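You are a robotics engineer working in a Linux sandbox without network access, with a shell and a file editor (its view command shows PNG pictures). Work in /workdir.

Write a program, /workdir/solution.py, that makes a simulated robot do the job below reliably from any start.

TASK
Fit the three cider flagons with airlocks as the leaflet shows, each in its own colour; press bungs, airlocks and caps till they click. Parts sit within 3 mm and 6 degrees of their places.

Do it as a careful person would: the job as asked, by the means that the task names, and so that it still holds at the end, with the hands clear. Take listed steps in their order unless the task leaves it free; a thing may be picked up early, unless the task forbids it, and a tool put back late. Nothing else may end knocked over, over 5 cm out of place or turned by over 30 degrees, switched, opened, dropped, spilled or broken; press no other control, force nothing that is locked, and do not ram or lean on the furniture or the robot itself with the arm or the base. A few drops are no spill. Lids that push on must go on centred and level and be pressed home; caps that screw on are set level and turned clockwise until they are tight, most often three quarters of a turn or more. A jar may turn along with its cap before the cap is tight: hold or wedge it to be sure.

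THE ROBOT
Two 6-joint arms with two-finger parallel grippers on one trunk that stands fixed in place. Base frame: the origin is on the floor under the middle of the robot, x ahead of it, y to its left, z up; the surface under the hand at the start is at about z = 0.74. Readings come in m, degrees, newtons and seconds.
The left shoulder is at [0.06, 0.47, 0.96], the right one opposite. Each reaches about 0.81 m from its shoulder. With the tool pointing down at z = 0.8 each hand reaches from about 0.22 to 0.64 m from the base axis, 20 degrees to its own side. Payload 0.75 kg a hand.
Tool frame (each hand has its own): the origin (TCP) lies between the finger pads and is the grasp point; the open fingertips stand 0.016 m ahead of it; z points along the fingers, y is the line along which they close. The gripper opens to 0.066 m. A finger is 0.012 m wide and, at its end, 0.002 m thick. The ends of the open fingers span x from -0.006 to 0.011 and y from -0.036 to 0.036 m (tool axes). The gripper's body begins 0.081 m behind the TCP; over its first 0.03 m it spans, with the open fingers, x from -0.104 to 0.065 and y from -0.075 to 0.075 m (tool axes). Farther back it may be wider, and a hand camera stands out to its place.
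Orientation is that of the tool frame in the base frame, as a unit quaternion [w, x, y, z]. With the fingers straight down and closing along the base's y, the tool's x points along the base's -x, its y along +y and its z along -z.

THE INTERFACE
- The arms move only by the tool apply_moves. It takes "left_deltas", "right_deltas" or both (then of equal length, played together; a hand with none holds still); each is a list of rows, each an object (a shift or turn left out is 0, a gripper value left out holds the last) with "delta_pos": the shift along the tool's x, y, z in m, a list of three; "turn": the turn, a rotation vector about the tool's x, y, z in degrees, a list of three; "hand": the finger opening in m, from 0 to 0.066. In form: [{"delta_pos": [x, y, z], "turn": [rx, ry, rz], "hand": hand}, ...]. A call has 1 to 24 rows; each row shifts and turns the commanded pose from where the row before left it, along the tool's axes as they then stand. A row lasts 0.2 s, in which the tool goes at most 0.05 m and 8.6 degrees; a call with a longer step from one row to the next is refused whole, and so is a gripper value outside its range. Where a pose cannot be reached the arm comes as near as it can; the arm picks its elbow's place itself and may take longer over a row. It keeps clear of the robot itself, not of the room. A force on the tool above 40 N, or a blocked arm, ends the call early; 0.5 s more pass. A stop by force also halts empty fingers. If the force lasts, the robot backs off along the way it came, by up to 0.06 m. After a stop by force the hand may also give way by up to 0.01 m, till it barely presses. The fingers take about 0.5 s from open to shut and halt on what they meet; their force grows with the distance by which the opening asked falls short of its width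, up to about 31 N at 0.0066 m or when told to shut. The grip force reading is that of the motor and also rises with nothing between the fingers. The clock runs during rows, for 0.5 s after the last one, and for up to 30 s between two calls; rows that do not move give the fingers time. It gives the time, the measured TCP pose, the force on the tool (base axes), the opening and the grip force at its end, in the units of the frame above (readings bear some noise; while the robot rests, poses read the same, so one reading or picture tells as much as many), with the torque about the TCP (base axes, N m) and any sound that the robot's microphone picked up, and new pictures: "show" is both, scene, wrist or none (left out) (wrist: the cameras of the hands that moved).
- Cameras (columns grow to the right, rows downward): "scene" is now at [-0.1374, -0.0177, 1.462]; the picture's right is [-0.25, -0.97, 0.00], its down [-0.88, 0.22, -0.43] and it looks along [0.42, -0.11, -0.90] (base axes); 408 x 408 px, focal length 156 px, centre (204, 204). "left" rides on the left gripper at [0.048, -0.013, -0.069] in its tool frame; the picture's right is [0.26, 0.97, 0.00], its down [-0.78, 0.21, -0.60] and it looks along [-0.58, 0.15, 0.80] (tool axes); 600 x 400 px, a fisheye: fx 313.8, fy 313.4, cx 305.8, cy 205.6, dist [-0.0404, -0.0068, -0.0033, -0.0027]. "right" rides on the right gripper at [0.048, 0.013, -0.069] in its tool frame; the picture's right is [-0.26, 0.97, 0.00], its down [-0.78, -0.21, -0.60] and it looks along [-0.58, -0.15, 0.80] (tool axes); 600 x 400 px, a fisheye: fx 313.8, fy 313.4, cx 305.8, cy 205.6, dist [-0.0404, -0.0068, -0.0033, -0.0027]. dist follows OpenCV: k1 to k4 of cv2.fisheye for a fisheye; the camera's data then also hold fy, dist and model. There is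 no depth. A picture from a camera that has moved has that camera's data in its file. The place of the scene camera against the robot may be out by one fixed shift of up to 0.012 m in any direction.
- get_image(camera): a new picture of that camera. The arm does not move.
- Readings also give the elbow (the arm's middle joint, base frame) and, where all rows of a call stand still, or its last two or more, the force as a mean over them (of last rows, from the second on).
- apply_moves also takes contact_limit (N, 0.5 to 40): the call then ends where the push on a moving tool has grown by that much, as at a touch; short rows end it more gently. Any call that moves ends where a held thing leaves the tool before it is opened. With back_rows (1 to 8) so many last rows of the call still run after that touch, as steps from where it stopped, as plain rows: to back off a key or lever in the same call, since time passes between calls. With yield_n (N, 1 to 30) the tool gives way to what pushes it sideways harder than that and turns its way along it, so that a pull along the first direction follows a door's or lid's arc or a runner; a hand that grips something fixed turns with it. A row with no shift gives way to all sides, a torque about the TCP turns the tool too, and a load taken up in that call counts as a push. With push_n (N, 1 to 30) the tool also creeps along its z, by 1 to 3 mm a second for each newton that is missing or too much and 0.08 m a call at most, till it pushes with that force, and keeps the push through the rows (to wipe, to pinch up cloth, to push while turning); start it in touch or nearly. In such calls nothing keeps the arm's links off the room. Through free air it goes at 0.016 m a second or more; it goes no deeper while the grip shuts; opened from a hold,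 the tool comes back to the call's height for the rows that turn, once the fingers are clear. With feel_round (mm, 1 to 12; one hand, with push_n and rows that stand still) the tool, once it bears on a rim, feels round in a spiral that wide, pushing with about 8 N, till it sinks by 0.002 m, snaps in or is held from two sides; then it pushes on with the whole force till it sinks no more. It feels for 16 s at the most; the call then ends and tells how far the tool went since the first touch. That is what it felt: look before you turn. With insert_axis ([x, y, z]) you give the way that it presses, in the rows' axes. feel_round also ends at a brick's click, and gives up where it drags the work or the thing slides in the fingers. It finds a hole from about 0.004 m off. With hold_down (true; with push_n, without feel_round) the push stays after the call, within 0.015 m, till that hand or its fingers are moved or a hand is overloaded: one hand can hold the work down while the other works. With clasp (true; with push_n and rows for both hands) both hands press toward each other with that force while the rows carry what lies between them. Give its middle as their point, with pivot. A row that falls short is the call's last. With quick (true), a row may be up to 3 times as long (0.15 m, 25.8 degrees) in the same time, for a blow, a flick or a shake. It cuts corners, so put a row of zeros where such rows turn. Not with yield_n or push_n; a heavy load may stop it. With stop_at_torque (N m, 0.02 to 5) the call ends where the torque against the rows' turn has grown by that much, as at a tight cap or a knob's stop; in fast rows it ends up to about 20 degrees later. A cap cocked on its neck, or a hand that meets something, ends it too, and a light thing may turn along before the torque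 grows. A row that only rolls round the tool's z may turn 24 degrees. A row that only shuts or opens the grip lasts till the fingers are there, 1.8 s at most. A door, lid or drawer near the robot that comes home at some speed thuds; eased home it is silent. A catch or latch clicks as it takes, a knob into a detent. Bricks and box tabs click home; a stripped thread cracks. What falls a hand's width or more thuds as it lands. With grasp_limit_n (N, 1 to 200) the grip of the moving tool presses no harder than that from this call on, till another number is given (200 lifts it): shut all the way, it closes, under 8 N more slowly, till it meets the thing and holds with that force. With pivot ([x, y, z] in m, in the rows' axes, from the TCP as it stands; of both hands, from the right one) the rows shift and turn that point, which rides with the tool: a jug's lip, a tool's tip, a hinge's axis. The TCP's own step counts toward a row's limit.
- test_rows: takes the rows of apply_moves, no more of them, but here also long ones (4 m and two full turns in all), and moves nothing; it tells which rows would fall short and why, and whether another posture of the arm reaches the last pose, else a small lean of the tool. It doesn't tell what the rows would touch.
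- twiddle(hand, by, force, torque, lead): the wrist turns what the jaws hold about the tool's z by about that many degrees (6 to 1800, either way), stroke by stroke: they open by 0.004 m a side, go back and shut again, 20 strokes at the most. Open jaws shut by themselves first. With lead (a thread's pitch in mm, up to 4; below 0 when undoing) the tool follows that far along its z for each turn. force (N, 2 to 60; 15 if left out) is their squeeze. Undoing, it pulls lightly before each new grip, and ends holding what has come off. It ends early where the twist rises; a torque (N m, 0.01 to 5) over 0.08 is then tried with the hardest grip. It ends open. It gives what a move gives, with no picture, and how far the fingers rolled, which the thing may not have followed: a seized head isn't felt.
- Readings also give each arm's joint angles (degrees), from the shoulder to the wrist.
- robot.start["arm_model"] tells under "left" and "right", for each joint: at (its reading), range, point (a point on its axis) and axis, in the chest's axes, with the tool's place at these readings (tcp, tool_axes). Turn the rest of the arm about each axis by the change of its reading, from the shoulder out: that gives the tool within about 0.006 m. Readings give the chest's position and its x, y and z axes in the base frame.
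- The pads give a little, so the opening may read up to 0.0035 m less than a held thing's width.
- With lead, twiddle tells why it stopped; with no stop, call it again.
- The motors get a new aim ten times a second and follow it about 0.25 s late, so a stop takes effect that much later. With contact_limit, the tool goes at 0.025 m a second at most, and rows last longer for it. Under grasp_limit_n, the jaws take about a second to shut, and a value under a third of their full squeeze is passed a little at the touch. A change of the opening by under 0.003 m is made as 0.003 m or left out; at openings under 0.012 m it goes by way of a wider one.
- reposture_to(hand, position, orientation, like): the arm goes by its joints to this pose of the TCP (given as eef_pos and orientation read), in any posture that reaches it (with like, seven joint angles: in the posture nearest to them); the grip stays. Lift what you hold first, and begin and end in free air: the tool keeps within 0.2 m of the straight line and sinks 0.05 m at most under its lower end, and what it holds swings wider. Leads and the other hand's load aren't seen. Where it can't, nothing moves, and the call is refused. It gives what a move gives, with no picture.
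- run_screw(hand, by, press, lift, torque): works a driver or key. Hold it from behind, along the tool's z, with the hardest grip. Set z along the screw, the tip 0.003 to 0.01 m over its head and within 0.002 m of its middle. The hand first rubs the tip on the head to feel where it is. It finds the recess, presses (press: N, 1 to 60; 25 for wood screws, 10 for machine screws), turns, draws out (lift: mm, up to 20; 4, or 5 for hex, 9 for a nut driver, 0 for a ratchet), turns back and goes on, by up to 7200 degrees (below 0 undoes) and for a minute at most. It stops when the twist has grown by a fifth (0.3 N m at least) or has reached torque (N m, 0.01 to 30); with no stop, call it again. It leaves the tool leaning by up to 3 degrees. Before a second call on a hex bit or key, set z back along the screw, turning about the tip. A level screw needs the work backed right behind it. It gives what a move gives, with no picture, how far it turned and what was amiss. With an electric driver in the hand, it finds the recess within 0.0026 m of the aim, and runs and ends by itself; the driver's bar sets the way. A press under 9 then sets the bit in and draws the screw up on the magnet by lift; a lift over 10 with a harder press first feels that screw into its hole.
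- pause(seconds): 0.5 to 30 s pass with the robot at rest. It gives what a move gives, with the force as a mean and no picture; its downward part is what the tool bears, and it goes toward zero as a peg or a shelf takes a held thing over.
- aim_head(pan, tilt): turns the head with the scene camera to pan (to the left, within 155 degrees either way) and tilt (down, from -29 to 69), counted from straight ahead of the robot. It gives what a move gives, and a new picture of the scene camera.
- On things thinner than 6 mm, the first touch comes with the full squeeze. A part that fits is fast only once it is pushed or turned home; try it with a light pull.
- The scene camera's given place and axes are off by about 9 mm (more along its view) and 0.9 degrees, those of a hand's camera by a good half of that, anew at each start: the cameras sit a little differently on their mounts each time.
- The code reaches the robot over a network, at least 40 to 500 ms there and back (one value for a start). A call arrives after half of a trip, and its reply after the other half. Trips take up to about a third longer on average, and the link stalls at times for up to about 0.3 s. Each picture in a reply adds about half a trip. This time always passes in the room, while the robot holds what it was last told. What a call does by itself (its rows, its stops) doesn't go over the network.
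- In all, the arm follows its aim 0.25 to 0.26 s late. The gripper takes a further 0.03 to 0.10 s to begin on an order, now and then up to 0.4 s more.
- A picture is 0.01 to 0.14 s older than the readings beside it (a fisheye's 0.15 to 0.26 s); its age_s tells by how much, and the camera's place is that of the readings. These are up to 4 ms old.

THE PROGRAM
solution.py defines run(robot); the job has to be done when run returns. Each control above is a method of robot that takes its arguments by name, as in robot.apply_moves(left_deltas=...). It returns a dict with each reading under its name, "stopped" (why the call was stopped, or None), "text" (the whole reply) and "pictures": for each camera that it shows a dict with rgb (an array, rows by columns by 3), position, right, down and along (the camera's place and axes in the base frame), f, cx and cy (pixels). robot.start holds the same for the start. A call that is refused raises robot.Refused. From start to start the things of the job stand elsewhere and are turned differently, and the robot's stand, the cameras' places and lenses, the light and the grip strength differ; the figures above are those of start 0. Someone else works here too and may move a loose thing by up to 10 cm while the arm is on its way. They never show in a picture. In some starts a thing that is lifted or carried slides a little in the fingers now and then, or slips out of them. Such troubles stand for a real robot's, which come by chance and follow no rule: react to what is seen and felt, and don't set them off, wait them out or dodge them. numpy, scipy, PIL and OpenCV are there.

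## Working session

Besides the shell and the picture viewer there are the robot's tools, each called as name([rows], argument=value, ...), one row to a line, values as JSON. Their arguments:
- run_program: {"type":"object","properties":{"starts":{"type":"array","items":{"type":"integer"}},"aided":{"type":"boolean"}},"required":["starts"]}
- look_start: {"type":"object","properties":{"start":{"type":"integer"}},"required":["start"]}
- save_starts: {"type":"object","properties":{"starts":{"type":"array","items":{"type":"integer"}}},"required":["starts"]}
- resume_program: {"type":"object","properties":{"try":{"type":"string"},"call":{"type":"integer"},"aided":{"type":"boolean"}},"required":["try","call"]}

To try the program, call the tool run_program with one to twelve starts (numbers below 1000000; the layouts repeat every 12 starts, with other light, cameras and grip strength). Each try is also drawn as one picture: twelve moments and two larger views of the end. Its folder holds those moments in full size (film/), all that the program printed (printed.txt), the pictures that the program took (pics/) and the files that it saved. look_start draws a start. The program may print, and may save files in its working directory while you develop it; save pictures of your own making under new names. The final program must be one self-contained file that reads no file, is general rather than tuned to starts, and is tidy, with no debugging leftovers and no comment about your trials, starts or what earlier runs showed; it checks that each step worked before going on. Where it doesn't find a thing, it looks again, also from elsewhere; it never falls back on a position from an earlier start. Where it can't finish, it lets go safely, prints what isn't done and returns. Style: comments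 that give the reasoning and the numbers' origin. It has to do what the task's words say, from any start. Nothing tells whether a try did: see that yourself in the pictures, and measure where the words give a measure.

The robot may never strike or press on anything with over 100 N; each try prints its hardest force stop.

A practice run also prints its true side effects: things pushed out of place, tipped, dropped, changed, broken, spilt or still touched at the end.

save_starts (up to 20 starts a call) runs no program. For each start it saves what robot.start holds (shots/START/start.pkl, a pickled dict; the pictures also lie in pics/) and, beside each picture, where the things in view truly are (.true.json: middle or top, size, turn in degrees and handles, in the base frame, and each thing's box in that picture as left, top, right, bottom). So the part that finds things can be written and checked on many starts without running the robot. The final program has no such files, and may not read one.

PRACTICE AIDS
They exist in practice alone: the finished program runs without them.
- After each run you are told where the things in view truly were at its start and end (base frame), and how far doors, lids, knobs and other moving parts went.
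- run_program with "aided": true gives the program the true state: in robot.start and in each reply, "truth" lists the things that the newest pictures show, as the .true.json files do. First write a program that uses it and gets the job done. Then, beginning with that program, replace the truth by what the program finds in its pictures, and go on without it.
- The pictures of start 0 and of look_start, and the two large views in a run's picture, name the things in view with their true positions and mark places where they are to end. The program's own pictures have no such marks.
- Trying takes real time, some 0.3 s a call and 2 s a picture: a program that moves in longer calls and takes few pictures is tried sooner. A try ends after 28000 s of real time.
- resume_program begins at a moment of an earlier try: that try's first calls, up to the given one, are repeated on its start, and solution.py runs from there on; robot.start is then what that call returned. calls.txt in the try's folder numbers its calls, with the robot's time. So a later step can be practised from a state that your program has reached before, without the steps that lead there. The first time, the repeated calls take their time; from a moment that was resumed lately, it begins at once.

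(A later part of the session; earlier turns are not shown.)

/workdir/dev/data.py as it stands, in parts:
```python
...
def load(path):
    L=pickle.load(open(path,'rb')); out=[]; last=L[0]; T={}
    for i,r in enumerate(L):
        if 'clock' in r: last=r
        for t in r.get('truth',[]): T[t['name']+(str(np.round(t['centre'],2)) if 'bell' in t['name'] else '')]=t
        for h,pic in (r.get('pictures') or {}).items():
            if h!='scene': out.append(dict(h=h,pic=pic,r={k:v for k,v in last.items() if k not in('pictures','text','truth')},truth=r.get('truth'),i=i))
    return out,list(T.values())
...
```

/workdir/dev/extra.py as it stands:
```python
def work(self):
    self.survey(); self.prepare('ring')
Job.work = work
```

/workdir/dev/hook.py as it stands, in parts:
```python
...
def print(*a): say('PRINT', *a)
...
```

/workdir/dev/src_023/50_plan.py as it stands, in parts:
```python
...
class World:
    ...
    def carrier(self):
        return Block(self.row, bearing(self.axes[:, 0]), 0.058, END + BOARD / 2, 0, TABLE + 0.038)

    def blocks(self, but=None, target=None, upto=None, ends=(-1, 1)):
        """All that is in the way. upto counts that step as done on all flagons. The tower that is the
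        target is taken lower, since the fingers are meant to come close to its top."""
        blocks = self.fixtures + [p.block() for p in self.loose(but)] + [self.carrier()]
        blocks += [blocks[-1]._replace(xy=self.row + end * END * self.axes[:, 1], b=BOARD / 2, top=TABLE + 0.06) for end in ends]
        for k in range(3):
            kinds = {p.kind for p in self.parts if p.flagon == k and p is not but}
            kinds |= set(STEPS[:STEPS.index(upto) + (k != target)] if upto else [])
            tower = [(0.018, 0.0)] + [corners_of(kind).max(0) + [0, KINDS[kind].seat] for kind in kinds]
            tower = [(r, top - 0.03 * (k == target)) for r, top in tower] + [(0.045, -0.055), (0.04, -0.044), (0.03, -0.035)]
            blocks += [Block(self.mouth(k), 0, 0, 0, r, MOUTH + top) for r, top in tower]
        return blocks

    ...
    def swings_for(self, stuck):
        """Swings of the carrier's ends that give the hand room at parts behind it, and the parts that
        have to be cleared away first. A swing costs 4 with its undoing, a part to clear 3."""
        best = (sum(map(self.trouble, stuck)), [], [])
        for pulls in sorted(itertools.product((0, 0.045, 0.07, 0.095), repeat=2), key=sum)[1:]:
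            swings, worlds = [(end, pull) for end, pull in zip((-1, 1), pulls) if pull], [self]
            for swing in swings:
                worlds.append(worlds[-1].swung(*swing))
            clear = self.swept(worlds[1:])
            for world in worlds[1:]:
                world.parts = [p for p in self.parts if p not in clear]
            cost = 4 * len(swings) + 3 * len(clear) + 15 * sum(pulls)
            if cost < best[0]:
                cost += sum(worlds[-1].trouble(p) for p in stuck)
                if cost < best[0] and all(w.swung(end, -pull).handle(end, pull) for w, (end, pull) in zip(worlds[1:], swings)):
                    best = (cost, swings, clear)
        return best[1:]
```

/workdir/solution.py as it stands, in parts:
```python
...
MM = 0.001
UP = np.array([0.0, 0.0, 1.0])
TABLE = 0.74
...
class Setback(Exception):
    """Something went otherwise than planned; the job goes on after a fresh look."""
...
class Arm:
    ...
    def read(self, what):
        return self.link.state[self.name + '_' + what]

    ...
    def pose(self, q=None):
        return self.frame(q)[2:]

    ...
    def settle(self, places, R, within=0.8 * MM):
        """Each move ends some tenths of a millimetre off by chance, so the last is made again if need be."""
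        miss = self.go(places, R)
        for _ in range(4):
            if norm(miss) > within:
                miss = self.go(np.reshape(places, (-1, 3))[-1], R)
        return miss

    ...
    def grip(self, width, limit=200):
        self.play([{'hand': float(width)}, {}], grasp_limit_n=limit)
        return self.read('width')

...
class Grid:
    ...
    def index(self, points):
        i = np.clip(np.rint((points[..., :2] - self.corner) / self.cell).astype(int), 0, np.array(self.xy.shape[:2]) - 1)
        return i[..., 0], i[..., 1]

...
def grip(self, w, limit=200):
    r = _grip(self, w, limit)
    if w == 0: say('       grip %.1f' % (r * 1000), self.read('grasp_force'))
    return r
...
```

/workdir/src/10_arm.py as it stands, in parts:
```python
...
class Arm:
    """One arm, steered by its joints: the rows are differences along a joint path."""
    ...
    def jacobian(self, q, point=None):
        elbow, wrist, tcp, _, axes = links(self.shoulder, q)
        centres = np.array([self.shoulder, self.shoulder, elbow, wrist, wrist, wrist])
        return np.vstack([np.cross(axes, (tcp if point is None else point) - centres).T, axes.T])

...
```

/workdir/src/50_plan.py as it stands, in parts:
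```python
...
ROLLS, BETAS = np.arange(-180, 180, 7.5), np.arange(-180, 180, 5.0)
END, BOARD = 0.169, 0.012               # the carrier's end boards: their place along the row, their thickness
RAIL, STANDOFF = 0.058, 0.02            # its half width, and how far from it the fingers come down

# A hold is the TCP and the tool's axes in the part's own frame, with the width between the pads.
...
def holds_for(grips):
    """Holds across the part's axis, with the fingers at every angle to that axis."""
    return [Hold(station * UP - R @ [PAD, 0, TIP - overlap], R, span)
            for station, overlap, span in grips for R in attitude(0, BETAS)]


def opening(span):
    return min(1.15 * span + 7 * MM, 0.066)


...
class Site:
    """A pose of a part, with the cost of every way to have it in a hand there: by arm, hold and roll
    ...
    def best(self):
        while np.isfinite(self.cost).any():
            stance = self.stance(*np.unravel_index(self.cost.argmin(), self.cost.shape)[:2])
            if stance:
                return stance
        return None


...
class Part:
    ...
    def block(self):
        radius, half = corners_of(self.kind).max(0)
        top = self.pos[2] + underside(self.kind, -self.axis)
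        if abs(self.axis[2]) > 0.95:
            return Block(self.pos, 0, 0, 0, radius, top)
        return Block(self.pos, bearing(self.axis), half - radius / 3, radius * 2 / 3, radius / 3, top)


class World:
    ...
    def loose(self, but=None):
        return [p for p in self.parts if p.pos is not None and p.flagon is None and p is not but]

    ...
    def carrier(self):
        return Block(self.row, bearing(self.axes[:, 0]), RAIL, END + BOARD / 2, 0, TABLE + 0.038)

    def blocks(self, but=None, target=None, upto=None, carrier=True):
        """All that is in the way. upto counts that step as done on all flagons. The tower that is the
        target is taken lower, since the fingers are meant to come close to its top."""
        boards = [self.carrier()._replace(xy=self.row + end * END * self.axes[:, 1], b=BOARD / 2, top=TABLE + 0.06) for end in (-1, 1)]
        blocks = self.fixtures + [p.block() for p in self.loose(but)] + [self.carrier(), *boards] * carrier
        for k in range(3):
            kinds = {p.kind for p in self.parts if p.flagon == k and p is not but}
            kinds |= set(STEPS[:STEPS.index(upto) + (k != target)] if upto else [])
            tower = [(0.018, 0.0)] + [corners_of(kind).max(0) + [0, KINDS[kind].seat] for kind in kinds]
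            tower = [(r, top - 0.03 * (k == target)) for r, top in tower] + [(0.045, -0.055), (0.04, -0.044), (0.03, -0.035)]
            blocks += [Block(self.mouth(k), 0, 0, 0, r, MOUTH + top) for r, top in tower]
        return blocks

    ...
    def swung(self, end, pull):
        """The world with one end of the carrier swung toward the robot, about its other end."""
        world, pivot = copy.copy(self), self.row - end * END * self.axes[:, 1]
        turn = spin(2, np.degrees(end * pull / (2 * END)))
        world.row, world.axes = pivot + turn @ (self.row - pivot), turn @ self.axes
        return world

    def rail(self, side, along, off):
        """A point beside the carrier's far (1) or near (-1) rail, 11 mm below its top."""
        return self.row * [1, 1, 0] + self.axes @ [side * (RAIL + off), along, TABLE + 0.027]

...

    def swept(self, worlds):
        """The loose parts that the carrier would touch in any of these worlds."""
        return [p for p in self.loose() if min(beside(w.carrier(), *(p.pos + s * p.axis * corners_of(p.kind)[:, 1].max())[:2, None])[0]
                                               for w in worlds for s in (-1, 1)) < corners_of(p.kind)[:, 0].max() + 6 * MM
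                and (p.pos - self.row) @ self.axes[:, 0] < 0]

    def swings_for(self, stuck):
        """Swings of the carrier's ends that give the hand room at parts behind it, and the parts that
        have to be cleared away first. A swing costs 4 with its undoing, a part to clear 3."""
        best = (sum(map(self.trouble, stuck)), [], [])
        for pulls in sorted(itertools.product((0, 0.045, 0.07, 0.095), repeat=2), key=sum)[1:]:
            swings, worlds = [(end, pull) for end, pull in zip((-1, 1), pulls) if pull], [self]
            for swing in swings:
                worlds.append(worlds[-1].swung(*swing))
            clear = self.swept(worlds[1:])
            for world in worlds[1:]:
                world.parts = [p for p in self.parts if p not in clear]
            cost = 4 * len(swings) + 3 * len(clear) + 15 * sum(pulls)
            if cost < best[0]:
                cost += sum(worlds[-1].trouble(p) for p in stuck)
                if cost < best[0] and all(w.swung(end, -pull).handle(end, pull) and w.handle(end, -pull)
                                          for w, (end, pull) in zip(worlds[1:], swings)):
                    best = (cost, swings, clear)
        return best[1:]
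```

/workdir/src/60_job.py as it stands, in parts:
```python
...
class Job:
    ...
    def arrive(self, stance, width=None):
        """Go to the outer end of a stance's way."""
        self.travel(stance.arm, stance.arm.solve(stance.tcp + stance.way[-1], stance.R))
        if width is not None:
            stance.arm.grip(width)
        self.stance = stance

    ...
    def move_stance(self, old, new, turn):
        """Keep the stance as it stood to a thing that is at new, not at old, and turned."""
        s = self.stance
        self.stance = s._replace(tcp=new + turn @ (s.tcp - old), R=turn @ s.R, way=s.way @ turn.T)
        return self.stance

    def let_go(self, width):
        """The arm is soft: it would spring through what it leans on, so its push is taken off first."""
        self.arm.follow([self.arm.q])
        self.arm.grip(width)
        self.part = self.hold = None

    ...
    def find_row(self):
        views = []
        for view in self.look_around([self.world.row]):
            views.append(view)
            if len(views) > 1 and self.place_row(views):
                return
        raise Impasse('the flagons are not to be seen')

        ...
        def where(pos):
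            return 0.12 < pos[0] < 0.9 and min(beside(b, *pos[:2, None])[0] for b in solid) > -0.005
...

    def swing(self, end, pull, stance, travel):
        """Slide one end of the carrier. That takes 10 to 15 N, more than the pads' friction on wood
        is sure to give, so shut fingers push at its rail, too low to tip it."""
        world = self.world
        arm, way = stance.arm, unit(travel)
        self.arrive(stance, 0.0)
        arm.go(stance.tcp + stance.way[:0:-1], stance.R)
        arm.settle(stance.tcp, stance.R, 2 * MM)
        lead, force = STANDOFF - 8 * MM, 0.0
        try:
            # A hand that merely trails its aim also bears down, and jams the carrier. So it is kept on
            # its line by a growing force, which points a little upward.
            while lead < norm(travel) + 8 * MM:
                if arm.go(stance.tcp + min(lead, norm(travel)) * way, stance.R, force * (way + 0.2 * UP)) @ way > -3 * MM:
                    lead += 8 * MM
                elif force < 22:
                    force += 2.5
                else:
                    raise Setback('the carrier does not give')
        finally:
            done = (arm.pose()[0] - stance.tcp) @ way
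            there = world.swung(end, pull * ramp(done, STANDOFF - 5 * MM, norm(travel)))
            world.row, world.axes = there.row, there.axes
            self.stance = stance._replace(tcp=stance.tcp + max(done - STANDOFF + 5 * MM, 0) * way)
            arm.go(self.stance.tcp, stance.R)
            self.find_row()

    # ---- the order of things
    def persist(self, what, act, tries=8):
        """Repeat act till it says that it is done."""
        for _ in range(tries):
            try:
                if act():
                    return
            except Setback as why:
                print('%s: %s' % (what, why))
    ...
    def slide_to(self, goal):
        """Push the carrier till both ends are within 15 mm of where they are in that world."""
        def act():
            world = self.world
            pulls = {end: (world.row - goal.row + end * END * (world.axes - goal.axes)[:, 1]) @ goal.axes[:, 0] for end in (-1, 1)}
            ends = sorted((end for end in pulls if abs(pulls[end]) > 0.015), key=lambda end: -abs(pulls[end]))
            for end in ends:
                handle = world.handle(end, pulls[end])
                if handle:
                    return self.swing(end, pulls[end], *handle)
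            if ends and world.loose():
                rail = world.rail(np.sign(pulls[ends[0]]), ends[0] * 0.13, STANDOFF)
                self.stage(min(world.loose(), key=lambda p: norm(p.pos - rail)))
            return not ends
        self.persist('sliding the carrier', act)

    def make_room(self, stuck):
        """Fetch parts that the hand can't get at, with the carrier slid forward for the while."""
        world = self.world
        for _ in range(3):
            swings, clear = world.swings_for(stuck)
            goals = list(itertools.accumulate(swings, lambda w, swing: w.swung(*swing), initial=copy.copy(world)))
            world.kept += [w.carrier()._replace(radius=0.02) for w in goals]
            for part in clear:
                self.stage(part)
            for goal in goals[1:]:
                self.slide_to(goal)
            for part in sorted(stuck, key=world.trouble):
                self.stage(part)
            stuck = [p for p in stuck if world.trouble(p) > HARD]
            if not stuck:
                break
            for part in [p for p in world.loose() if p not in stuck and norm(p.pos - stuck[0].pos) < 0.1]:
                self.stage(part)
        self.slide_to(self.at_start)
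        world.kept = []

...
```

```bash
cd /workdir; for s in 7 9 4; do echo == $s; grep -E "PRINT|Trace|real|swing|found row" runs/025_start$s/log.txt | cut -c1-110 | head -20; done; awk '/swing -1 -/{f++} f==1' runs/025_start9/log.txt | grep -E " go|swing|arrive|!!" | cut -c1-120 | head -20;  awk '/swing/{f++} f>=1&&f<=2' runs/025_start7/log.txt | grep -E "load|swing|!!" | cut -c1-120 | head -70
```

```text
== 7
44 swing -1 70 row [496.7  56.6 880. ] yaw 0.5 clock 77.0
74 found row [474.1  55.8 880. ] -6.8750142949425355
74 PRINT sliding the carrier: the carrier does not give
74 swing -1 26 row [474.1  55.8 880. ] yaw -6.9 clock 156.0
98 found row [462.5  55.8 880. ] -10.662899320980035
137 swing -1 -67 row [462.5  55.8 880. ] yaw -10.7 clock 292.2
169 found row [483.   52.9 880. ] -4.536082496514443
169 swing -1 -29 row [483.   52.9 880. ] yaw -4.5 clock 349.0
194 found row [490.1  52.9 880. ] -2.3201581696926
194 swing -1 -15 row [490.1  52.9 880. ] yaw -2.3 clock 399.7
220 found row [494.6  53.6 880. ] -1.0010174107630874
221 PRINT not done: red ring, green ring, purple ring, red bung, green bung, purple bung, red airlock, green a
221 real time 269.6861572265625
== 9
63 swing -1 94 row [ 504.2 -142.5  880. ] yaw 0.6 clock 141.1
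96 found row [ 457.2 -142.3  880. ] -14.578325351007997
116 swing -1 -91 row [ 457.2 -142.3  880. ] yaw -14.6 clock 237.9
135 found row [ 458.8 -142.7  880. ] -13.896870731231067
135 PRINT sliding the carrier: stopped in row 2 (right hand): the force on the tool passed its limit at 40 N (
135 swing -1 -88 row [ 458.8 -142.7  880. ] yaw -13.9 clock 271.4
151 found row [ 459.3 -142.6  880. ] -13.895835413986704
151 PRINT sliding the carrier: stopped in row 2 (right hand): the force on the tool passed its limit at 48 N (
151 swing -1 -87 row [ 459.3 -142.6  880. ] yaw -13.9 clock 305.5
168 found row [ 459.5 -142.9  880. ] -13.89401140921919
168 PRINT sliding the carrier: stopped in row 2 (right hand): the force on the tool passed its limit at 41 N (
168 swing -1 -87 row [ 459.5 -142.9  880. ] yaw -13.9 clock 340.2
184 found row [ 459.9 -142.4  880. ] -13.764171305782828
184 PRINT sliding the carrier: stopped in row 2 (right hand): the force on the tool passed its limit at 46 N (
184 swing -1 -86 row [ 459.9 -142.4  880. ] yaw -13.8 clock 373.5
203 found row [ 460.9 -142.5  880. ] -13.383949303029468
203 PRINT sliding the carrier: stopped in row 2 (right hand): the force on the tool passed its limit at 40 N (
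203 swing -1 -84 row [ 460.9 -142.5  880. ] yaw -13.4 clock 410.1
220 found row [ 462.  -142.6  880. ] -13.149413951311153
220 PRINT sliding the carrier: stopped in row 2 (right hand): the force on the tool passed its limit at 42 N (
== 4
87 swing 1 94 row [504.6 -53.5 880. ] yaw -0.5 clock 187.3
112 found row [488.  -53.8 880. ] 4.829641058777397
112 PRINT sliding the carrier: the carrier does not give
112 swing 1 62 row [488.  -53.8 880. ] yaw 4.8 clock 229.6
142 found row [457.4 -56.1 880. ] 14.649361889270562
163 swing 1 -91 row [457.4 -56.1 880. ] yaw 14.6 clock 335.9
202 found row [487.5 -50.9 880. ] 5.341783282619703
202 swing 1 -34 row [487.5 -50.9 880. ] yaw 5.3 clock 395.5
232 found row [490.  -50.7 880. ] 4.650539655954341
232 swing 1 -30 row [490.  -50.7 880. ] yaw 4.7 clock 453.1
260 found row [491.5 -50.6 880. ] 4.065475714328999
260 swing 1 -27 row [491.5 -50.6 880. ] yaw 4.1 clock 509.6
286 found row [493.4 -50.2 880. ] 3.4471660809894127
286 swing 1 -23 row [493.4 -50.2 880. ] yaw 3.4 clock 563.0
311 found row [495.7 -49.7 880. ] 2.6854726812069964
311 swing 1 -18 row [495.7 -49.7 880. ] yaw 2.7 clock 616.3
337 found row [499.5 -49.8 880. ] 1.6071742010359866
338 PRINT not done: red ring, green ring, purple ring, red bung, green bung, purple bung, red airlock, green a
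338 real time 366.0960464477539
116 swing -1 -91 row [ 457.2 -142.3  880. ] yaw -14.6 clock 237.9
116 arrive right lean 45 roll 0 cost 0.8 q [ 63  26 134 -82  47 148] clock 237.9
119        go6 z 786.5 miss [-0.3  3.   0.8] F [-3.8 -4.9  5. ] 
120        go1 z 781.5 miss [-0.5  0.3  0.1] F [-2.8 -3.6  5.1] 
121        go1 z 781.5 miss [1.2 1.7 0.3] F [-4.1 -5.2  5.6] 
122        go1 z 781.5 miss [-2.3  3.4  0.2] F [-15.9  -4.9  11.1] 
123        go1 z 781.5 miss [-2.2  3.3  0.2] F [-12.4   7.1  10.6] load 2.5
124        go1 z 781.5 miss [-2.2  3.3  0.2] F [-14.8   1.2   8.7] load 5.1
125        go1 z 781.5 miss [-2.1  3.5  0.3] F [-20.3  -3.   10. ] load 7.6
126        go1 z 781.5 miss [-0.4  2.8  1.9] F [-11.    3.3   5.4] load 10.2
127   !! None stopped in row 2 (right hand): the force on the tool passed its limit at 40 N (the reading 
128        go1 z 781.5 miss [0.6 1.1 0.7] F [ 3.1  3.  -2.8] 
44 swing -1 70 row [496.7  56.6 880. ] yaw 0.5 clock 77.0
53        go1 z 783.3 miss [ 2.3 -3.  -1.3] F [28.5 12.8 -8.4] load 2.5
54        go1 z 783.3 miss [ 6.4 -5.   0.9] F [19.   6.3 -7.3] load 2.5
55        go1 z 783.3 miss [ 5.1 -5.   1.5] F [ 1.2 -5.   3.4] load 5.1
56        go1 z 783.3 miss [ 5.  -5.   1.5] F [ 5.9 -2.6  3.8] load 7.6
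57        go1 z 783.3 miss [ 5.  -5.   1.5] F [ 4.3 -3.5  2.8] load 10.2
58        go1 z 783.3 miss [ 4.8 -5.   1.6] F [21.4  5.9  5.1] load 12.7
59        go1 z 783.3 miss [ 4.7 -5.1  1.5] F [18.8  2.4  4.1] load 15.3
60        go1 z 783.3 miss [ 2.3 -5.7  1.8] F [ 8.5 -3.3  5.7] load 17.8
61        go1 z 783.3 miss [ 1.6 -6.5  2.2] F [28.8  6.5 -3.2] load 17.8
62        go1 z 783.3 miss [ 1.7 -7.1  3.2] F [26.2  6.1 -2.8] load 17.8
63        go1 z 783.3 miss [ 3.2 -7.   3.7] F [26.5  5.4 -2.8] load 17.8
64        go1 z 783.3 miss [ 3.4 -7.2  4.7] F [25.2  5.5 -2.7] load 17.8
65        go1 z 783.3 miss [ 4.6 -7.3  5.3] F [25.2  4.4 -1.3] load 17.8
66        go1 z 783.3 miss [ 4.5 -7.3  5.4] F [ 8.6 -7.5  7.8] load 20.4
67        go1 z 783.3 miss [ 4.5 -7.3  5.3] F [  3.7 -10.5   9.2] load 22.9
74 swing -1 26 row [474.1  55.8 880. ] yaw -6.9 clock 156.0
82        go1 z 783.5 miss [ 3.4 -3.   0.6] F [-5.7 -5.8  2.1] load 2.5
83        go1 z 783.5 miss [ 3.2 -3.   0.5] F [ 4.7 -2.3  2.7] load 5.1
84        go1 z 783.5 miss [ 3.1 -3.   0.6] F [11.9  2.5 -2.9] load 7.6
85        go1 z 783.5 miss [ 2.8 -2.9  0.5] F [10.5  1.7 -4. ] load 10.2
86        go1 z 783.5 miss [ 4.  -4.3  1.5] F [26.2  7.8 -6.1] load 10.2
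87        go1 z 783.5 miss [ 4.  -4.3  1.5] F [27.   6.   0.6] load 12.7
88        go1 z 783.5 miss [ 3.2 -4.2  1.7] F [ 5.5 -4.3  2.4] load 15.3
89        go1 z 783.5 miss [ 2.8 -4.2  1.8] F [15.4 -3.5  4.9] load 17.8
90        go1 z 783.5 miss [ 0.9 -5.1  2. ] F [28.   4.9 -3.4] load 17.8
91        go1 z 783.5 miss [ 0.8 -5.5  2.4] F [27.3  4.8 -3.6] load 17.8
```

```bash
cd /workdir; ls runs/025_start9/pics | grep png | sed -n '19,40p' | tr '\n' ' '; ls runs/025_start9/film; python - <<'E'
import cv2,glob
fs=sorted(glob.glob('/workdir/runs/025_start9/pics/*.png'))
import numpy as np
sel=[f for f in fs if 125<int(f.split('/')[-1][:3])<136][:2]
print(sel)
ims=[cv2.resize(cv2.imread(f)[0:260,100:500],None,fx=1.8,fy=1.8,interpolation=cv2.INTER_CUBIC) for f in sel]
cv2.imwrite('/workdir/v/a.png',np.hstack(ims))
E
```

```text
050_left.png 053_left.png 056_left.png 062_right.png 065_right.png 073_right.png 116_right.png 119_right.png 123_right.png 125_right.png 135_right.png 161_right.png 163_right.png 179_right.png 182_right.png 199_right.png 201_right.png 216_right.png 218_right.png 237_right.png 239_right.png 255_right.png 00_0s.png
01_22s.png
02_46s.png
03_76s.png
04_137s.png
05_170s.png
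06_218s.png
07_271s.png
08_336s.png
09_443s.png
10_553s.png
11_655s.png
['/workdir/runs/025_start9/pics/135_right.png']
```

```bash
cd /workdir; python - <<'E'
import cv2,numpy as np
ims=[cv2.imread('/workdir/runs/025_start9/pics/%s_right.png'%n) for n in ('161','163')]
cv2.imwrite('/workdir/v/a.png',np.vstack([cv2.resize(i[0:250,60:560],None,fx=2,fy=2,interpolation=cv2.INTER_CUBIC) for i in ims]))
E
```

```text
(no output)
```

View /workdir/v/a.png

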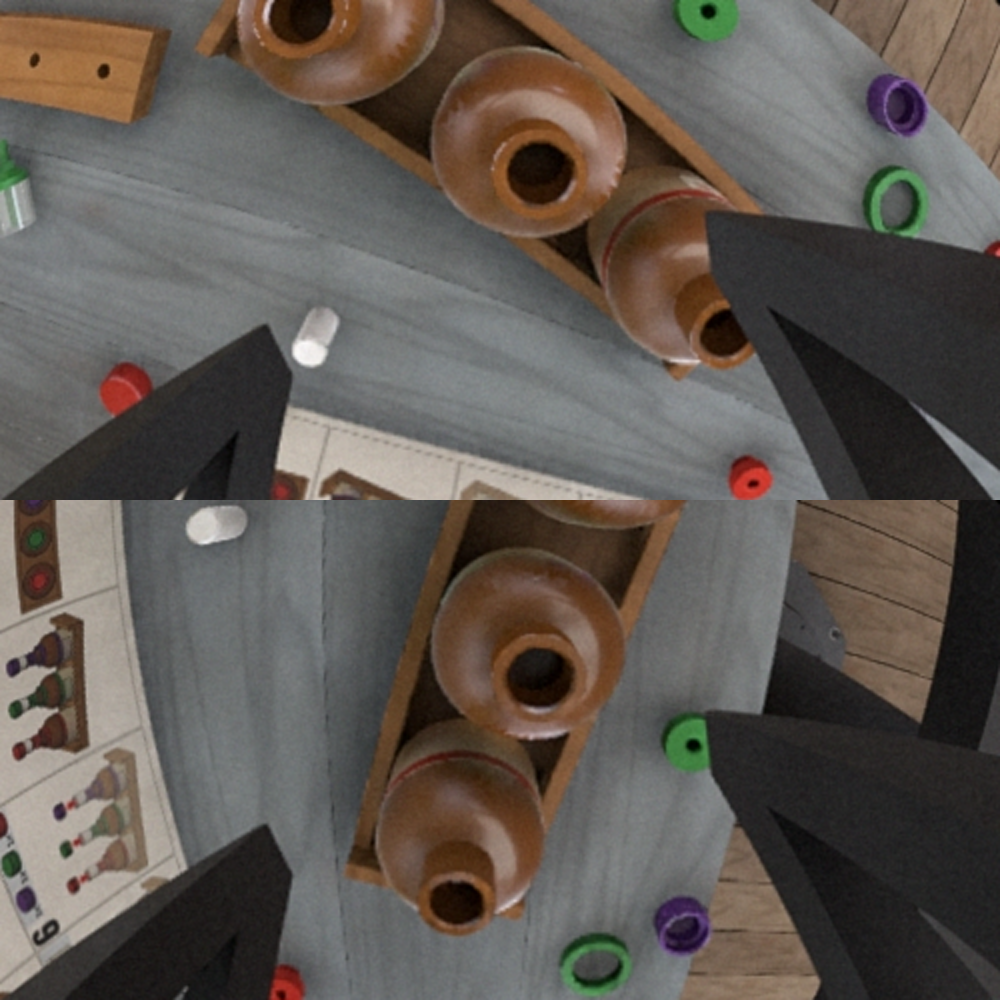

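```bash
cd /workdir; awk '$1>=202 && $1<228' runs/025_start4/log.txt | grep -E " go|swing|arrive" | cut -c1-120; python - <<'E'
import pickle,numpy as np
D=pickle.load(open('/workdir/runs/025_start4/d.pkl','rb'))
for i in list(range(205,226,2)): c=D['calls'][i]; print(i+1,c['left_eef_pos'],c['left_joint angles'])
for l in D['looks']:
    t=[t for t in l['truth'] if 'carrier' in t['name']]
    if t and l['call']>100: print(l['call'],t[0]['centre'],t[0]['yaw'],t[0].get('size'),t[0].get('tilt'))
E
```

```text
202 swing 1 -34 row [487.5 -50.9 880. ] yaw 5.3 clock 395.5
202 arrive left lean -30 roll 0 cost 0.6 q [-60  38  96  45  45  78] clock 395.5
207        go6 z 788.4 miss [ 2.1 -2.9  3.4] F [-3.4  5.1  4. ] 
208        go1 z 781.3 miss [ 1.2 -0.6  2.4] F [-6.9  9.7  3.7] 
209        go1 z 781.3 miss [ 1.5 -0.9  2.3] F [-3.9  7.7  3.4] 
210        go1 z 781.3 miss [ 0.7 -0.3  2.2] F [-4.   9.6  2.9] 
211        go1 z 781.3 miss [-0.2 -0.4  1. ] F [-2.1  1.1  3.6] 
212        go1 z 781.3 miss [ 0.7 -0.2  0.2] F [-7.   9.8  3.6] 
213        go1 z 781.3 miss [-5.  -3.  -1.5] F [-9.1  8.7  3.6] 
214        go1 z 781.3 miss [-4.8 -1.9 -2.5] F [-13.4   8.4   3.6] load 2.5
215        go1 z 781.3 miss [-4.9 -4.1 -2.6] F [-7.6 -5.6 -5.5] load 5.1
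216        go1 z 781.3 miss [-5.  -3.  -2.3] F [-11.4  -0.8  -5.8] load 7.6
217        go1 z 781.3 miss [-4.9 -3.3 -1.9] F [-9.  -4.2 -5.9] load 10.2
218        go1 z 781.3 miss [-4.4 -3.5 -1.5] F [ -7.3 -11.6  -6. ] load 12.7
219        go1 z 781.3 miss [-4.4 -3.  -1.2] F [-9.5 -8.  -7. ] load 15.3
220        go1 z 781.3 miss [3.6 0.4 3.8] F [-7.1 -3.6 -9.3] load 17.8
221        go1 z 781.3 miss [10.  -0.1 10.5] F [-9.9  5.3  3.1] load 17.8
222        go1 z 781.3 miss [10.  -1.7 11.9] F [-11.    3.1   4.4] load 17.8
223        go1 z 781.3 miss [ 9.5 -1.8 13.5] F [-10.3   5.8   4.2] load 17.8
224        go1 z 781.3 miss [ 5.4 -2.5 13.5] F [-10.    2.3   5.7] load 17.8
225        go1 z 781.3 miss [ 2.5 -3.3  6.6] F [ 6.  -5.8  7.2] 
206 [0.3761, 0.0961, 0.8397] [61.4, 30.9, 0.0, 95.1, -39.7, 51.0, -83.6]
208 [0.3881, 0.1011, 0.783] [59.9, 37.9, 0.0, 95.7, -45.0, 44.3, -77.8]
210 [0.3876, 0.1014, 0.7828] [59.9, 38.0, 0.0, 95.6, -44.8, 44.7, -77.7]
212 [0.3991, 0.1039, 0.7807] [58.5, 38.9, 0.0, 94.2, -44.3, 44.5, -80.0]
214 [0.4014, 0.1037, 0.7779] [58.1, 39.5, 0.0, 93.6, -43.7, 44.4, -80.5]
216 [0.4012, 0.1026, 0.7781] [58.1, 39.4, 0.0, 93.5, -43.5, 44.2, -80.5]
218 [0.4018, 0.1021, 0.7789] [58.1, 39.4, 0.0, 93.5, -43.7, 44.2, -80.6]
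220 [0.4097, 0.106, 0.7842] [57.3, 38.9, 0.0, 93.5, -44.5, 44.3, -80.8]
222 [0.4314, 0.107, 0.792] [55.1, 39.3, 0.0, 90.9, -44.1, 44.1, -83.0]
224 [0.4391, 0.1086, 0.7935] [54.2, 39.5, 0.0, 90.2, -43.9, 43.8, -84.3]
226 [0.4155, 0.1089, 0.8351] [56.4, 33.2, 0.0, 91.8, -39.0, 49.7, -88.9]
110 [0.484, -0.05, 0.81] -85.0 [0.35, 0.116, 0.14] 0
112 [0.484, -0.05, 0.81] -85.0 [0.35, 0.116, 0.14] 0
140 [0.453, -0.053, 0.81] -75.0 [0.35, 0.116, 0.14] 0
142 [0.453, -0.053, 0.81] -75.0 [0.35, 0.116, 0.14] 0
146 [0.453, -0.053, 0.81] -75.0 [0.35, 0.116, 0.14] 0
148 [0.453, -0.053, 0.81] -75.0 [0.35, 0.116, 0.14] 0
157 [0.453, -0.053, 0.81] -75.0 [0.35, 0.116, 0.14] 0
200 [0.483, -0.047, 0.81] -84.0 [0.35, 0.116, 0.14] 0
202 [0.483, -0.047, 0.81] -84.0 [0.35, 0.116, 0.14] 0
230 [0.486, -0.047, 0.81] -85.0 [0.35, 0.116, 0.14] 0
232 [0.486, -0.047, 0.81] -85.0 [0.35, 0.116, 0.14] 0
258 [0.487, -0.047, 0.81] -86.0 [0.35, 0.116, 0.14] 0
260 [0.487, -0.047, 0.81] -86.0 [0.35, 0.116, 0.14] 0
284 [0.489, -0.046, 0.81] -86.0 [0.35, 0.116, 0.14] 0
286 [0.489, -0.046, 0.81] -86.0 [0.35, 0.116, 0.14] 0
309 [0.491, -0.046, 0.81] -87.0 [0.35, 0.116, 0.14] 0
311 [0.491, -0.046, 0.81] -87.0 [0.35, 0.116, 0.14] 0
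335 [0.495, -0.046, 0.81] -88.0 [0.35, 0.116, 0.14] 0
337 [0.495, -0.046, 0.81] -88.0 [0.35, 0.116, 0.14] 0
```

```bash
cd /workdir; cat > dev/r9.py <<'E'
from lib import *
np.set_printoptions(precision=1,suppress=True,linewidth=200)
def go(run,h,a,b):
    D=pickle.load(open(f'/workdir/runs/{run}/d.pkl','rb')); sd=1 if h=='right' else -1
    arm=Arm.__new__(Arm); arm.shoulder=np.array([.06,-.47*sd,.96]); prev=None; print(run)
    for i in range(a-2,b):
        c=D['calls'][i]; x=c[h+'_joint angles']; q=np.array([sd*x[0],x[1],x[3],sd*x[4],x[5],sd*x[6]]); J=arm.jacobian(q)
        w=np.r_[c[h+'_ft_force'],c[h+'_wrist_torque']]; tau=J.T@w
        if prev is not None: print(i+1,'dq',q-prev,'tau',np.round(tau,2).tolist(),'tcp',np.array(c[h+'_eef_pos'])*1000)
        prev=q
go('023_start6','right',96,105); go('023_start6','right',70,71); go('023_start1','right',201,204); go('023_start1','right',250,254); go('024_start7','right',49,56); go('024_start4','left',172,178); go('025_start9','right',121,127)
E
cd dev; python r9.py
```

```text
023_start6
96 dq [ 0.1 -0.3  0.6  0.2 -0.5  0. ] tau [-1.13, -4.08, -5.97, 0.16, -4.45, 0.03] tcp [ 490.6 -172.8  799.3]
97 dq [ 0.  -4.3  8.3  0.2 -5.5 -0.3] tau [-1.93, -4.78, -8.11, 0.04, -5.81, -0.04] tcp [ 484.8 -174.5  799.5]
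98 dq [ 0.  -3.3  6.5  0.7 -3.3  0.7] tau [-2.62, -3.89, -7.75, -0.19, -5.49, -0.11] tcp [ 474.2 -177.   799.6]
99 dq [ 0.3 -2.7  5.4  0.2 -3.1  1. ] tau [-3.48, -3.46, -7.41, -0.57, -5.1, -0.08] tcp [ 464.5 -178.6  799.7]
100 dq [ 0.2 -2.4  4.7  0.6 -2.7  0.9] tau [-3.71, -3.9, -7.84, -0.62, -4.91, -0.19] tcp [ 455.1 -180.3  799.7]
101 dq [ 0.2 -2.8  5.5  1.  -3.4  0.7] tau [-4.24, -3.61, -7.36, -0.86, -4.39, -0.16] tcp [ 443.9 -181.1  799.7]
102 dq [ 0.4 -1.9  3.9  0.6 -2.   1.3] tau [-4.41, -2.66, -6.97, -1.02, -4.37, -0.19] tcp [ 433.1 -181.9  799.8]
103 dq [ 0.3 -1.9  3.7  0.9 -2.3  0.8] tau [-4.74, -3.71, -7.57, -1.03, -4.19, -0.22] tcp [ 423.4 -181.9  799.9]
104 dq [ 0.6 -2.   3.9  0.6 -2.7  1.2] tau [-5.37, -2.57, -6.05, -1.55, -3.6, -0.21] tcp [ 413.7 -181.6  800. ]
105 dq [ 1.3 -1.9  3.8  1.1 -1.2  1.4] tau [-3.51, -1.1, -2.45, -1.38, -1.18, -0.18] tcp [ 394.5 -177.6  801.1]
023_start6
70 dq [-0.4  0.1  0.1  0.1  0.2  0.3] tau [-0.69, -2.23, 2.67, 0.79, 1.19, -0.11] tcp [ 403.  -164.9  803. ]
71 dq [ 1.3  0.  -0.2  2.8  2.1 -0.7] tau [-4.29, -1.1, 0.18, 0.1, 1.78, -0.13] tcp [ 398.5 -165.   805.5]
023_start1
201 dq [ 0.   0.   0.1  0.  -0.1  0.1] tau [1.81, -0.78, -3.7, -0.44, -2.75, 0.07] tcp [405.7 -21.1 808.1]
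202 dq [ 0.4 -1.4  2.9 -1.4 -2.2  1.6] tau [0.25, -1.95, -7.04, -1.44, -4.47, 0.32] tcp [401.7 -22.2 808.3]
203 dq [ 0.6 -1.6  3.1 -0.3 -1.4  0. ] tau [-0.75, -1.46, -6.82, -1.45, -4.14, 0.46] tcp [392.  -24.9 808.4]
204 dq [ 0.8 -2.2  3.7 -0.9 -2.3  0.3] tau [-0.5, 0.51, -5.58, -1.14, -3.87, 0.34] tcp [382.  -26.5 810.6]
023_start1
250 dq [-0.1 -0.1  0.1  0.2  0.1  0.8] tau [0.91, -1.54, -3.38, -0.5, -1.65, 0.24] tcp [378.2 -27.8 807.9]
251 dq [-0.3  1.6 -3.2  1.6  2.9 -1.5] tau [0.99, -1.76, 7.52, 1.98, 6.03, -0.02] tcp [382.  -26.7 807.3]
252 dq [-0.9  1.8 -3.5  0.1  1.2 -0.1] tau [0.4, -1.34, 6.27, 1.56, 5.21, 0.06] tcp [394.  -22.9 807.1]
253 dq [-0.7  1.6 -3.2  0.9  1.8 -0.5] tau [0.29, 0.2, 7.17, 1.81, 5.45, 0.06] tcp [401.7 -21.2 807.3]
254 dq [-0.7  1.8 -3.5  0.6  1.8 -0.6] tau [1.02, -0.43, 5.64, 1.64, 4.66, 0.13] tcp [411.3 -19.2 807.2]
024_start7
49 dq [ 0.1 -0.2  0.3  0.  -0.1  0. ] tau [-2.12, -1.43, -4.4, -0.02, -4.3, -0.02] tcp [ 579.9 -109.9  775.9]
50 dq [ 0.  -0.2 -0.4 -0.2  0.3  0.2] tau [-0.1, 2.65, 0.33, -0.15, -1.22, 0.03] tcp [ 581.  -109.8  778.7]
51 dq [ 0.2 -5.6 11.2  1.2 -6.7 -2.3] tau [-2.63, -0.59, -5.37, -0.09, -4.97, -0.07] tcp [ 570.6 -114.   780.5]
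52 dq [ 0.2 -4.3  8.1  0.8 -3.9 -1.2] tau [-4.56, -1.1, -6.01, -0.28, -4.95, -0.03] tcp [ 557.2 -119.2  783.4]
53 dq [ 0.6 -3.7  7.3  0.6 -3.7 -1. ] tau [-4.36, -1.23, -6.21, -0.36, -4.66, -0.11] tcp [ 541.6 -122.2  785. ]
54 dq [ 0.6 -3.3  6.6  1.6 -3.4 -1.1] tau [-5.09, -1.21, -6.5, -0.3, -4.71, 0.04] tcp [ 524.8 -124.5  785.2]
55 dq [ 0.9 -2.9  5.8  1.  -2.9 -1. ] tau [-5.08, -1.3, -6.61, -0.26, -4.55, -0.0] tcp [ 507.4 -125.9  785.5]
56 dq [ 0.2  5.6 -9.5 -1.4  5.7  1.2] tau [1.35, 0.7, 3.57, -0.2, 2.48, -0.02] tcp [ 520.  -113.   776.3]
024_start4
172 dq [ 0.7  1.7 -0.6  0.7 -0.9 -0.4] tau [1.08, -0.09, 2.98, -0.47, 2.17, -0.01] tcp [342.8  86.7 780.5]
173 dq [ 1.7  0.3 -0.4  0.2 -1.3  2.4] tau [-1.28, 0.38, 3.53, -1.07, 1.77, 0.0] tcp [355.2  89.3 779.1]
174 dq [ 1.7  0.8 -1.4 -1.4 -0.9  2.8] tau [-4.79, 0.78, 4.43, -1.92, 1.48, 0.08] tcp [366.1  88.9 776.4]
175 dq [ 2.6  0.8 -1.1 -0.1 -0.9  2.4] tau [-4.71, 1.6, 5.62, -2.23, 1.87, 0.02] tcp [385.5  96.5 774. ]
176 dq [ 2.9  0.9 -1.4 -0.2 -0.7  2.9] tau [-4.3, 0.94, 5.42, -2.17, 2.11, -0.05] tcp [406.9 104.9 772.4]
177 dq [ 2.2  0.8 -2.3 -0.9  0.3  3.6] tau [-3.39, 2.02, 6.74, -2.02, 2.39, 0.09] tcp [425.7 109.8 774.3]
178 dq [-2.3 -1.8  2.5  2.4  0.6 -5.5] tau [-0.58, 0.41, -3.21, 0.45, -2.34, -0.06] tcp [410.2 106.6 781.5]
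025_start9
121 dq [-2.7  0.2 -0.8 -1.9 -1.1 -1. ] tau [-0.8, -0.73, 1.9, 0.72, 1.25, 0.13] tcp [ 345.9 -255.7  785.9]
122 dq [-0.8  0.  -0.2 -0.6 -0.4 -0.4] tau [1.8, -1.47, 3.58, 1.31, 0.94, 0.03] tcp [ 350.  -256.4  785.8]
123 dq [ 0.   0.   0.1 -0.4  0.  -0.2] tau [4.4, -3.46, -1.43, -0.02, -0.54, 0.2] tcp [ 350.  -256.4  785.8]
124 dq [ 0.   0.   0.  -0.1  0.   0.1] tau [3.39, -1.67, 1.52, 0.81, -0.53, 0.08] tcp [ 350.  -256.4  785.8]
125 dq [ 0.   0.  -0.2  0.5  0.  -0.1] tau [3.38, -0.99, 3.99, 1.66, -0.46, 0.09] tcp [ 350.2 -256.3  785.9]
126 dq [ 0.   0.   0.  -0.5  0.6  0. ] tau [3.33, -1.35, 0.32, 0.35, -0.99, 0.08] tcp [ 351.9 -256.7  787.6]
127 dq [-0.9 -0.1 -0.3  1.3 -0.1 -0.7] tau [0.52, -0.81, 0.36, 0.35, 0.15, 0.17] tcp [ 354.7 -260.5  787.9]
```

```bash
cd /workdir; cp -r src dev/src_025; python - <<'E'
p='src/50_plan.py'; s=open(p).read()
old=s[s.index("    def rail(self, side, along, off):"):s.index("    def swept(self, worlds):")]
new='''    def board(self, end):
        """The middle of an end board, 8 mm below its top."""
        return self.row * [1, 1, 0] + self.axes @ [0, end * END, TABLE + 0.052]

    def handle(self, end, pull):
        """The stance for pinching that end's board which holds good all through the swing. A grip
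        that would slide off the board soon if it slid is dearer."""
        stations = np.array([-0.04, -0.02, 0.02, 0.04])
        holds, bias = holds_for([(x, 7 * MM, BOARD + 6 * MM) for x in stations]), 1 - 25 * np.sign(pull) * stations
        before, after = (Site(self.arms, None, holds, w.board(end), w.axes[:, 0], w.blocks(ends=[-end]), 0.0, bias.repeat(len(BETAS)))
                         for w in (self, self.swung(end, pull)))
        before.cost = np.maximum(before.cost, after.cost) + np.where(np.abs(before.R[..., 2, 1]) > 0.3, np.inf, 0)
        return before.best()

'''
s=s.replace(old,new)
s=s.replace("\nRAIL, STANDOFF = 0.058, 0.02            # its half width, and how far from it the fingers come down","")
s=s.replace("RAIL, END + BOARD / 2","0.058, END + BOARD / 2")
s=s.replace("upto=None, carrier=True):","upto=None, ends=(-1, 1)):")
s=s.replace('''        boards = [self.carrier()._replace(xy=self.row + end * END * self.axes[:, 1], b=BOARD / 2, top=TABLE + 0.06) for end in (-1, 1)]
        blocks = self.fixtures + [p.block() for p in self.loose(but)] + [self.carrier(), *boards] * carrier
''','''        blocks = self.fixtures + [p.block() for p in self.loose(but)] + [self.carrier()]
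        blocks += [self.carrier()._replace(xy=self.board(end), b=BOARD / 2, top=TABLE + 0.06) for end in ends]
''')
s=s.replace("all(w.swung(end, -pull).handle(end, pull) and w.handle(end, -pull)\n                                          for w,","all(w.swung(end, -pull).handle(end, pull) for w,")
open(p,'w').write(s)

p='src/60_job.py'; s=open(p).read()
old=s[s.index("    def swing(self, end, pull, stance, travel):"):s.index("    # ---- the order of things")]
new='''    def swing(self, end, pull, stance):
        """Slide one end of the carrier by its board, which is low enough not to tip it."""
        world, arm, before = self.world, stance.arm, copy.copy(self.world)
        self.arrive(stance, opening(stance.hold.span))
        arm.go(stance.tcp + stance.way[:0:-1], stance.R)
        arm.settle(stance.tcp, stance.R, 2 * MM)
        start, sign, done, force = arm.pose()[0], np.sign(pull), 0.0, 6.0
        try:
            if abs(arm.grip(0) - BOARD) > 4 * MM:
                raise Setback('the grip on the carrier failed')
            # It takes about 13 N, and the pads hold little more. A hand that merely trails its aim also
            # bears down and adds to that, so the force is fed forward, pointing a little upward.
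            for _ in range(30):
                there = before.swung(end, done + sign * 7 * MM)
                turn, way = there.axes @ before.axes.T, -sign * there.axes[:, 0]
                miss = arm.go(there.row + turn @ (start - before.row), turn @ stance.R, force * (way + 0.45 * UP)) @ way
                force = np.clip(force - 0.5 * miss / MM, 0, 20)
                done = (start - arm.pose()[0]) @ before.axes[:, 0]
                if sign * done > abs(pull) - 4 * MM:
                    break
        finally:
            there = before.swung(end, done)
            world.row, world.axes = there.row, there.axes
            self.stance = self.move_stance(before.row, there.row, there.axes @ before.axes.T)._replace(tcp=arm.pose()[0])
            self.let_go(opening(stance.hold.span))
            self.find_row()

'''
s=s.replace(old,new)
old=s[s.index("            for end in ends:\n                handle ="):s.index("        self.persist('sliding the carrier', act)")]
new='''            for end in ends:
                stance = world.handle(end, pulls[end])
                if stance:
                    return self.swing(end, pulls[end], stance)
            return not ends
'''
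s=s.replace(old,new)
s=s.replace("w.carrier()._replace(radius=0.02)","w.carrier()._replace(radius=0.01)")
open(p,'w').write(s)
E
sh dev/build.sh; cat dev/extra.py >> solution.py; awk '$1>=56 && $1<63' runs/024_start9/log.txt | cut -c1-150; python - <<'E'
import pickle
D=pickle.load(open('/workdir/runs/024_start9/d.pkl','rb'))
for i in range(55,61): c=D['calls'][i]; print(i+1,c['right_eef_pos'],c['right_joint angles'],c['left_joint angles'])
E
```

```text
1883 solution.py
56      v20 see_held purple cap q 0.82 n 111 moved [ 0.3  0.  -0.1] 0.6° est-true [ 2.1  6.5 -1.3] ttilt 0
56 put_down [350.    0.  751.5] clock 130.6
56 arrive right lean -34 roll -0 cost 0.1 q [ 73  61  55 -41  76 -70] clock 130.6
58   !! None None REACH
58        go6 z 771.3 miss [-18.    2.2  37.1] F [-2.7 -8.4  2.2]
59   !! None None REACH
59        go1 z 761.9 miss [-20.5   3.6  45. ] F [ -3.3 -11.6   3.1]
62 swing -1 94 row [ 504.6 -141.5  880. ] yaw 0.5 clock 139.0
62 arrive right lean -15 roll 12 cost 0.9 q [13 63 42 10 87 15] clock 139.0
56 [0.3713, -0.1988, 0.8195] [58.8, 26.2, 0.0, 113.4, -54.2, 50.8, -61.4] [-29.9, -1.0, 0.0, 79.5, 0.1, 110.8, 0.3]
57 [0.3177, 0.0111, 0.821] [75.2, 54.3, 0.0, 57.8, -39.8, 80.1, -70.2] [-29.9, -1.1, 0.0, 79.5, 0.1, 110.8, 0.3]
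58 [0.3234, 0.0132, 0.8175] [74.7, 55.2, 0.0, 56.8, -40.0, 79.6, -70.2] [-29.9, -1.1, 0.0, 79.5, 0.1, 110.8, 0.3]
59 [0.3238, 0.013, 0.8159] [74.6, 55.3, 0.0, 56.7, -40.1, 79.6, -70.2] [-29.9, -1.1, 0.0, 79.5, 0.1, 110.8, 0.3]
60 [0.3241, 0.0139, 0.8158] [74.6, 55.4, 0.0, 56.7, -40.1, 79.4, -70.2] [-29.9, -1.1, 0.0, 79.5, 0.1, 110.8, 0.3]
61 [0.3244, 0.0144, 0.8162] [74.6, 55.4, 0.0, 56.6, -40.1, 79.3, -70.1] [-29.9, -1.1, 0.0, 79.5, 0.1, 110.8, 0.3]
```

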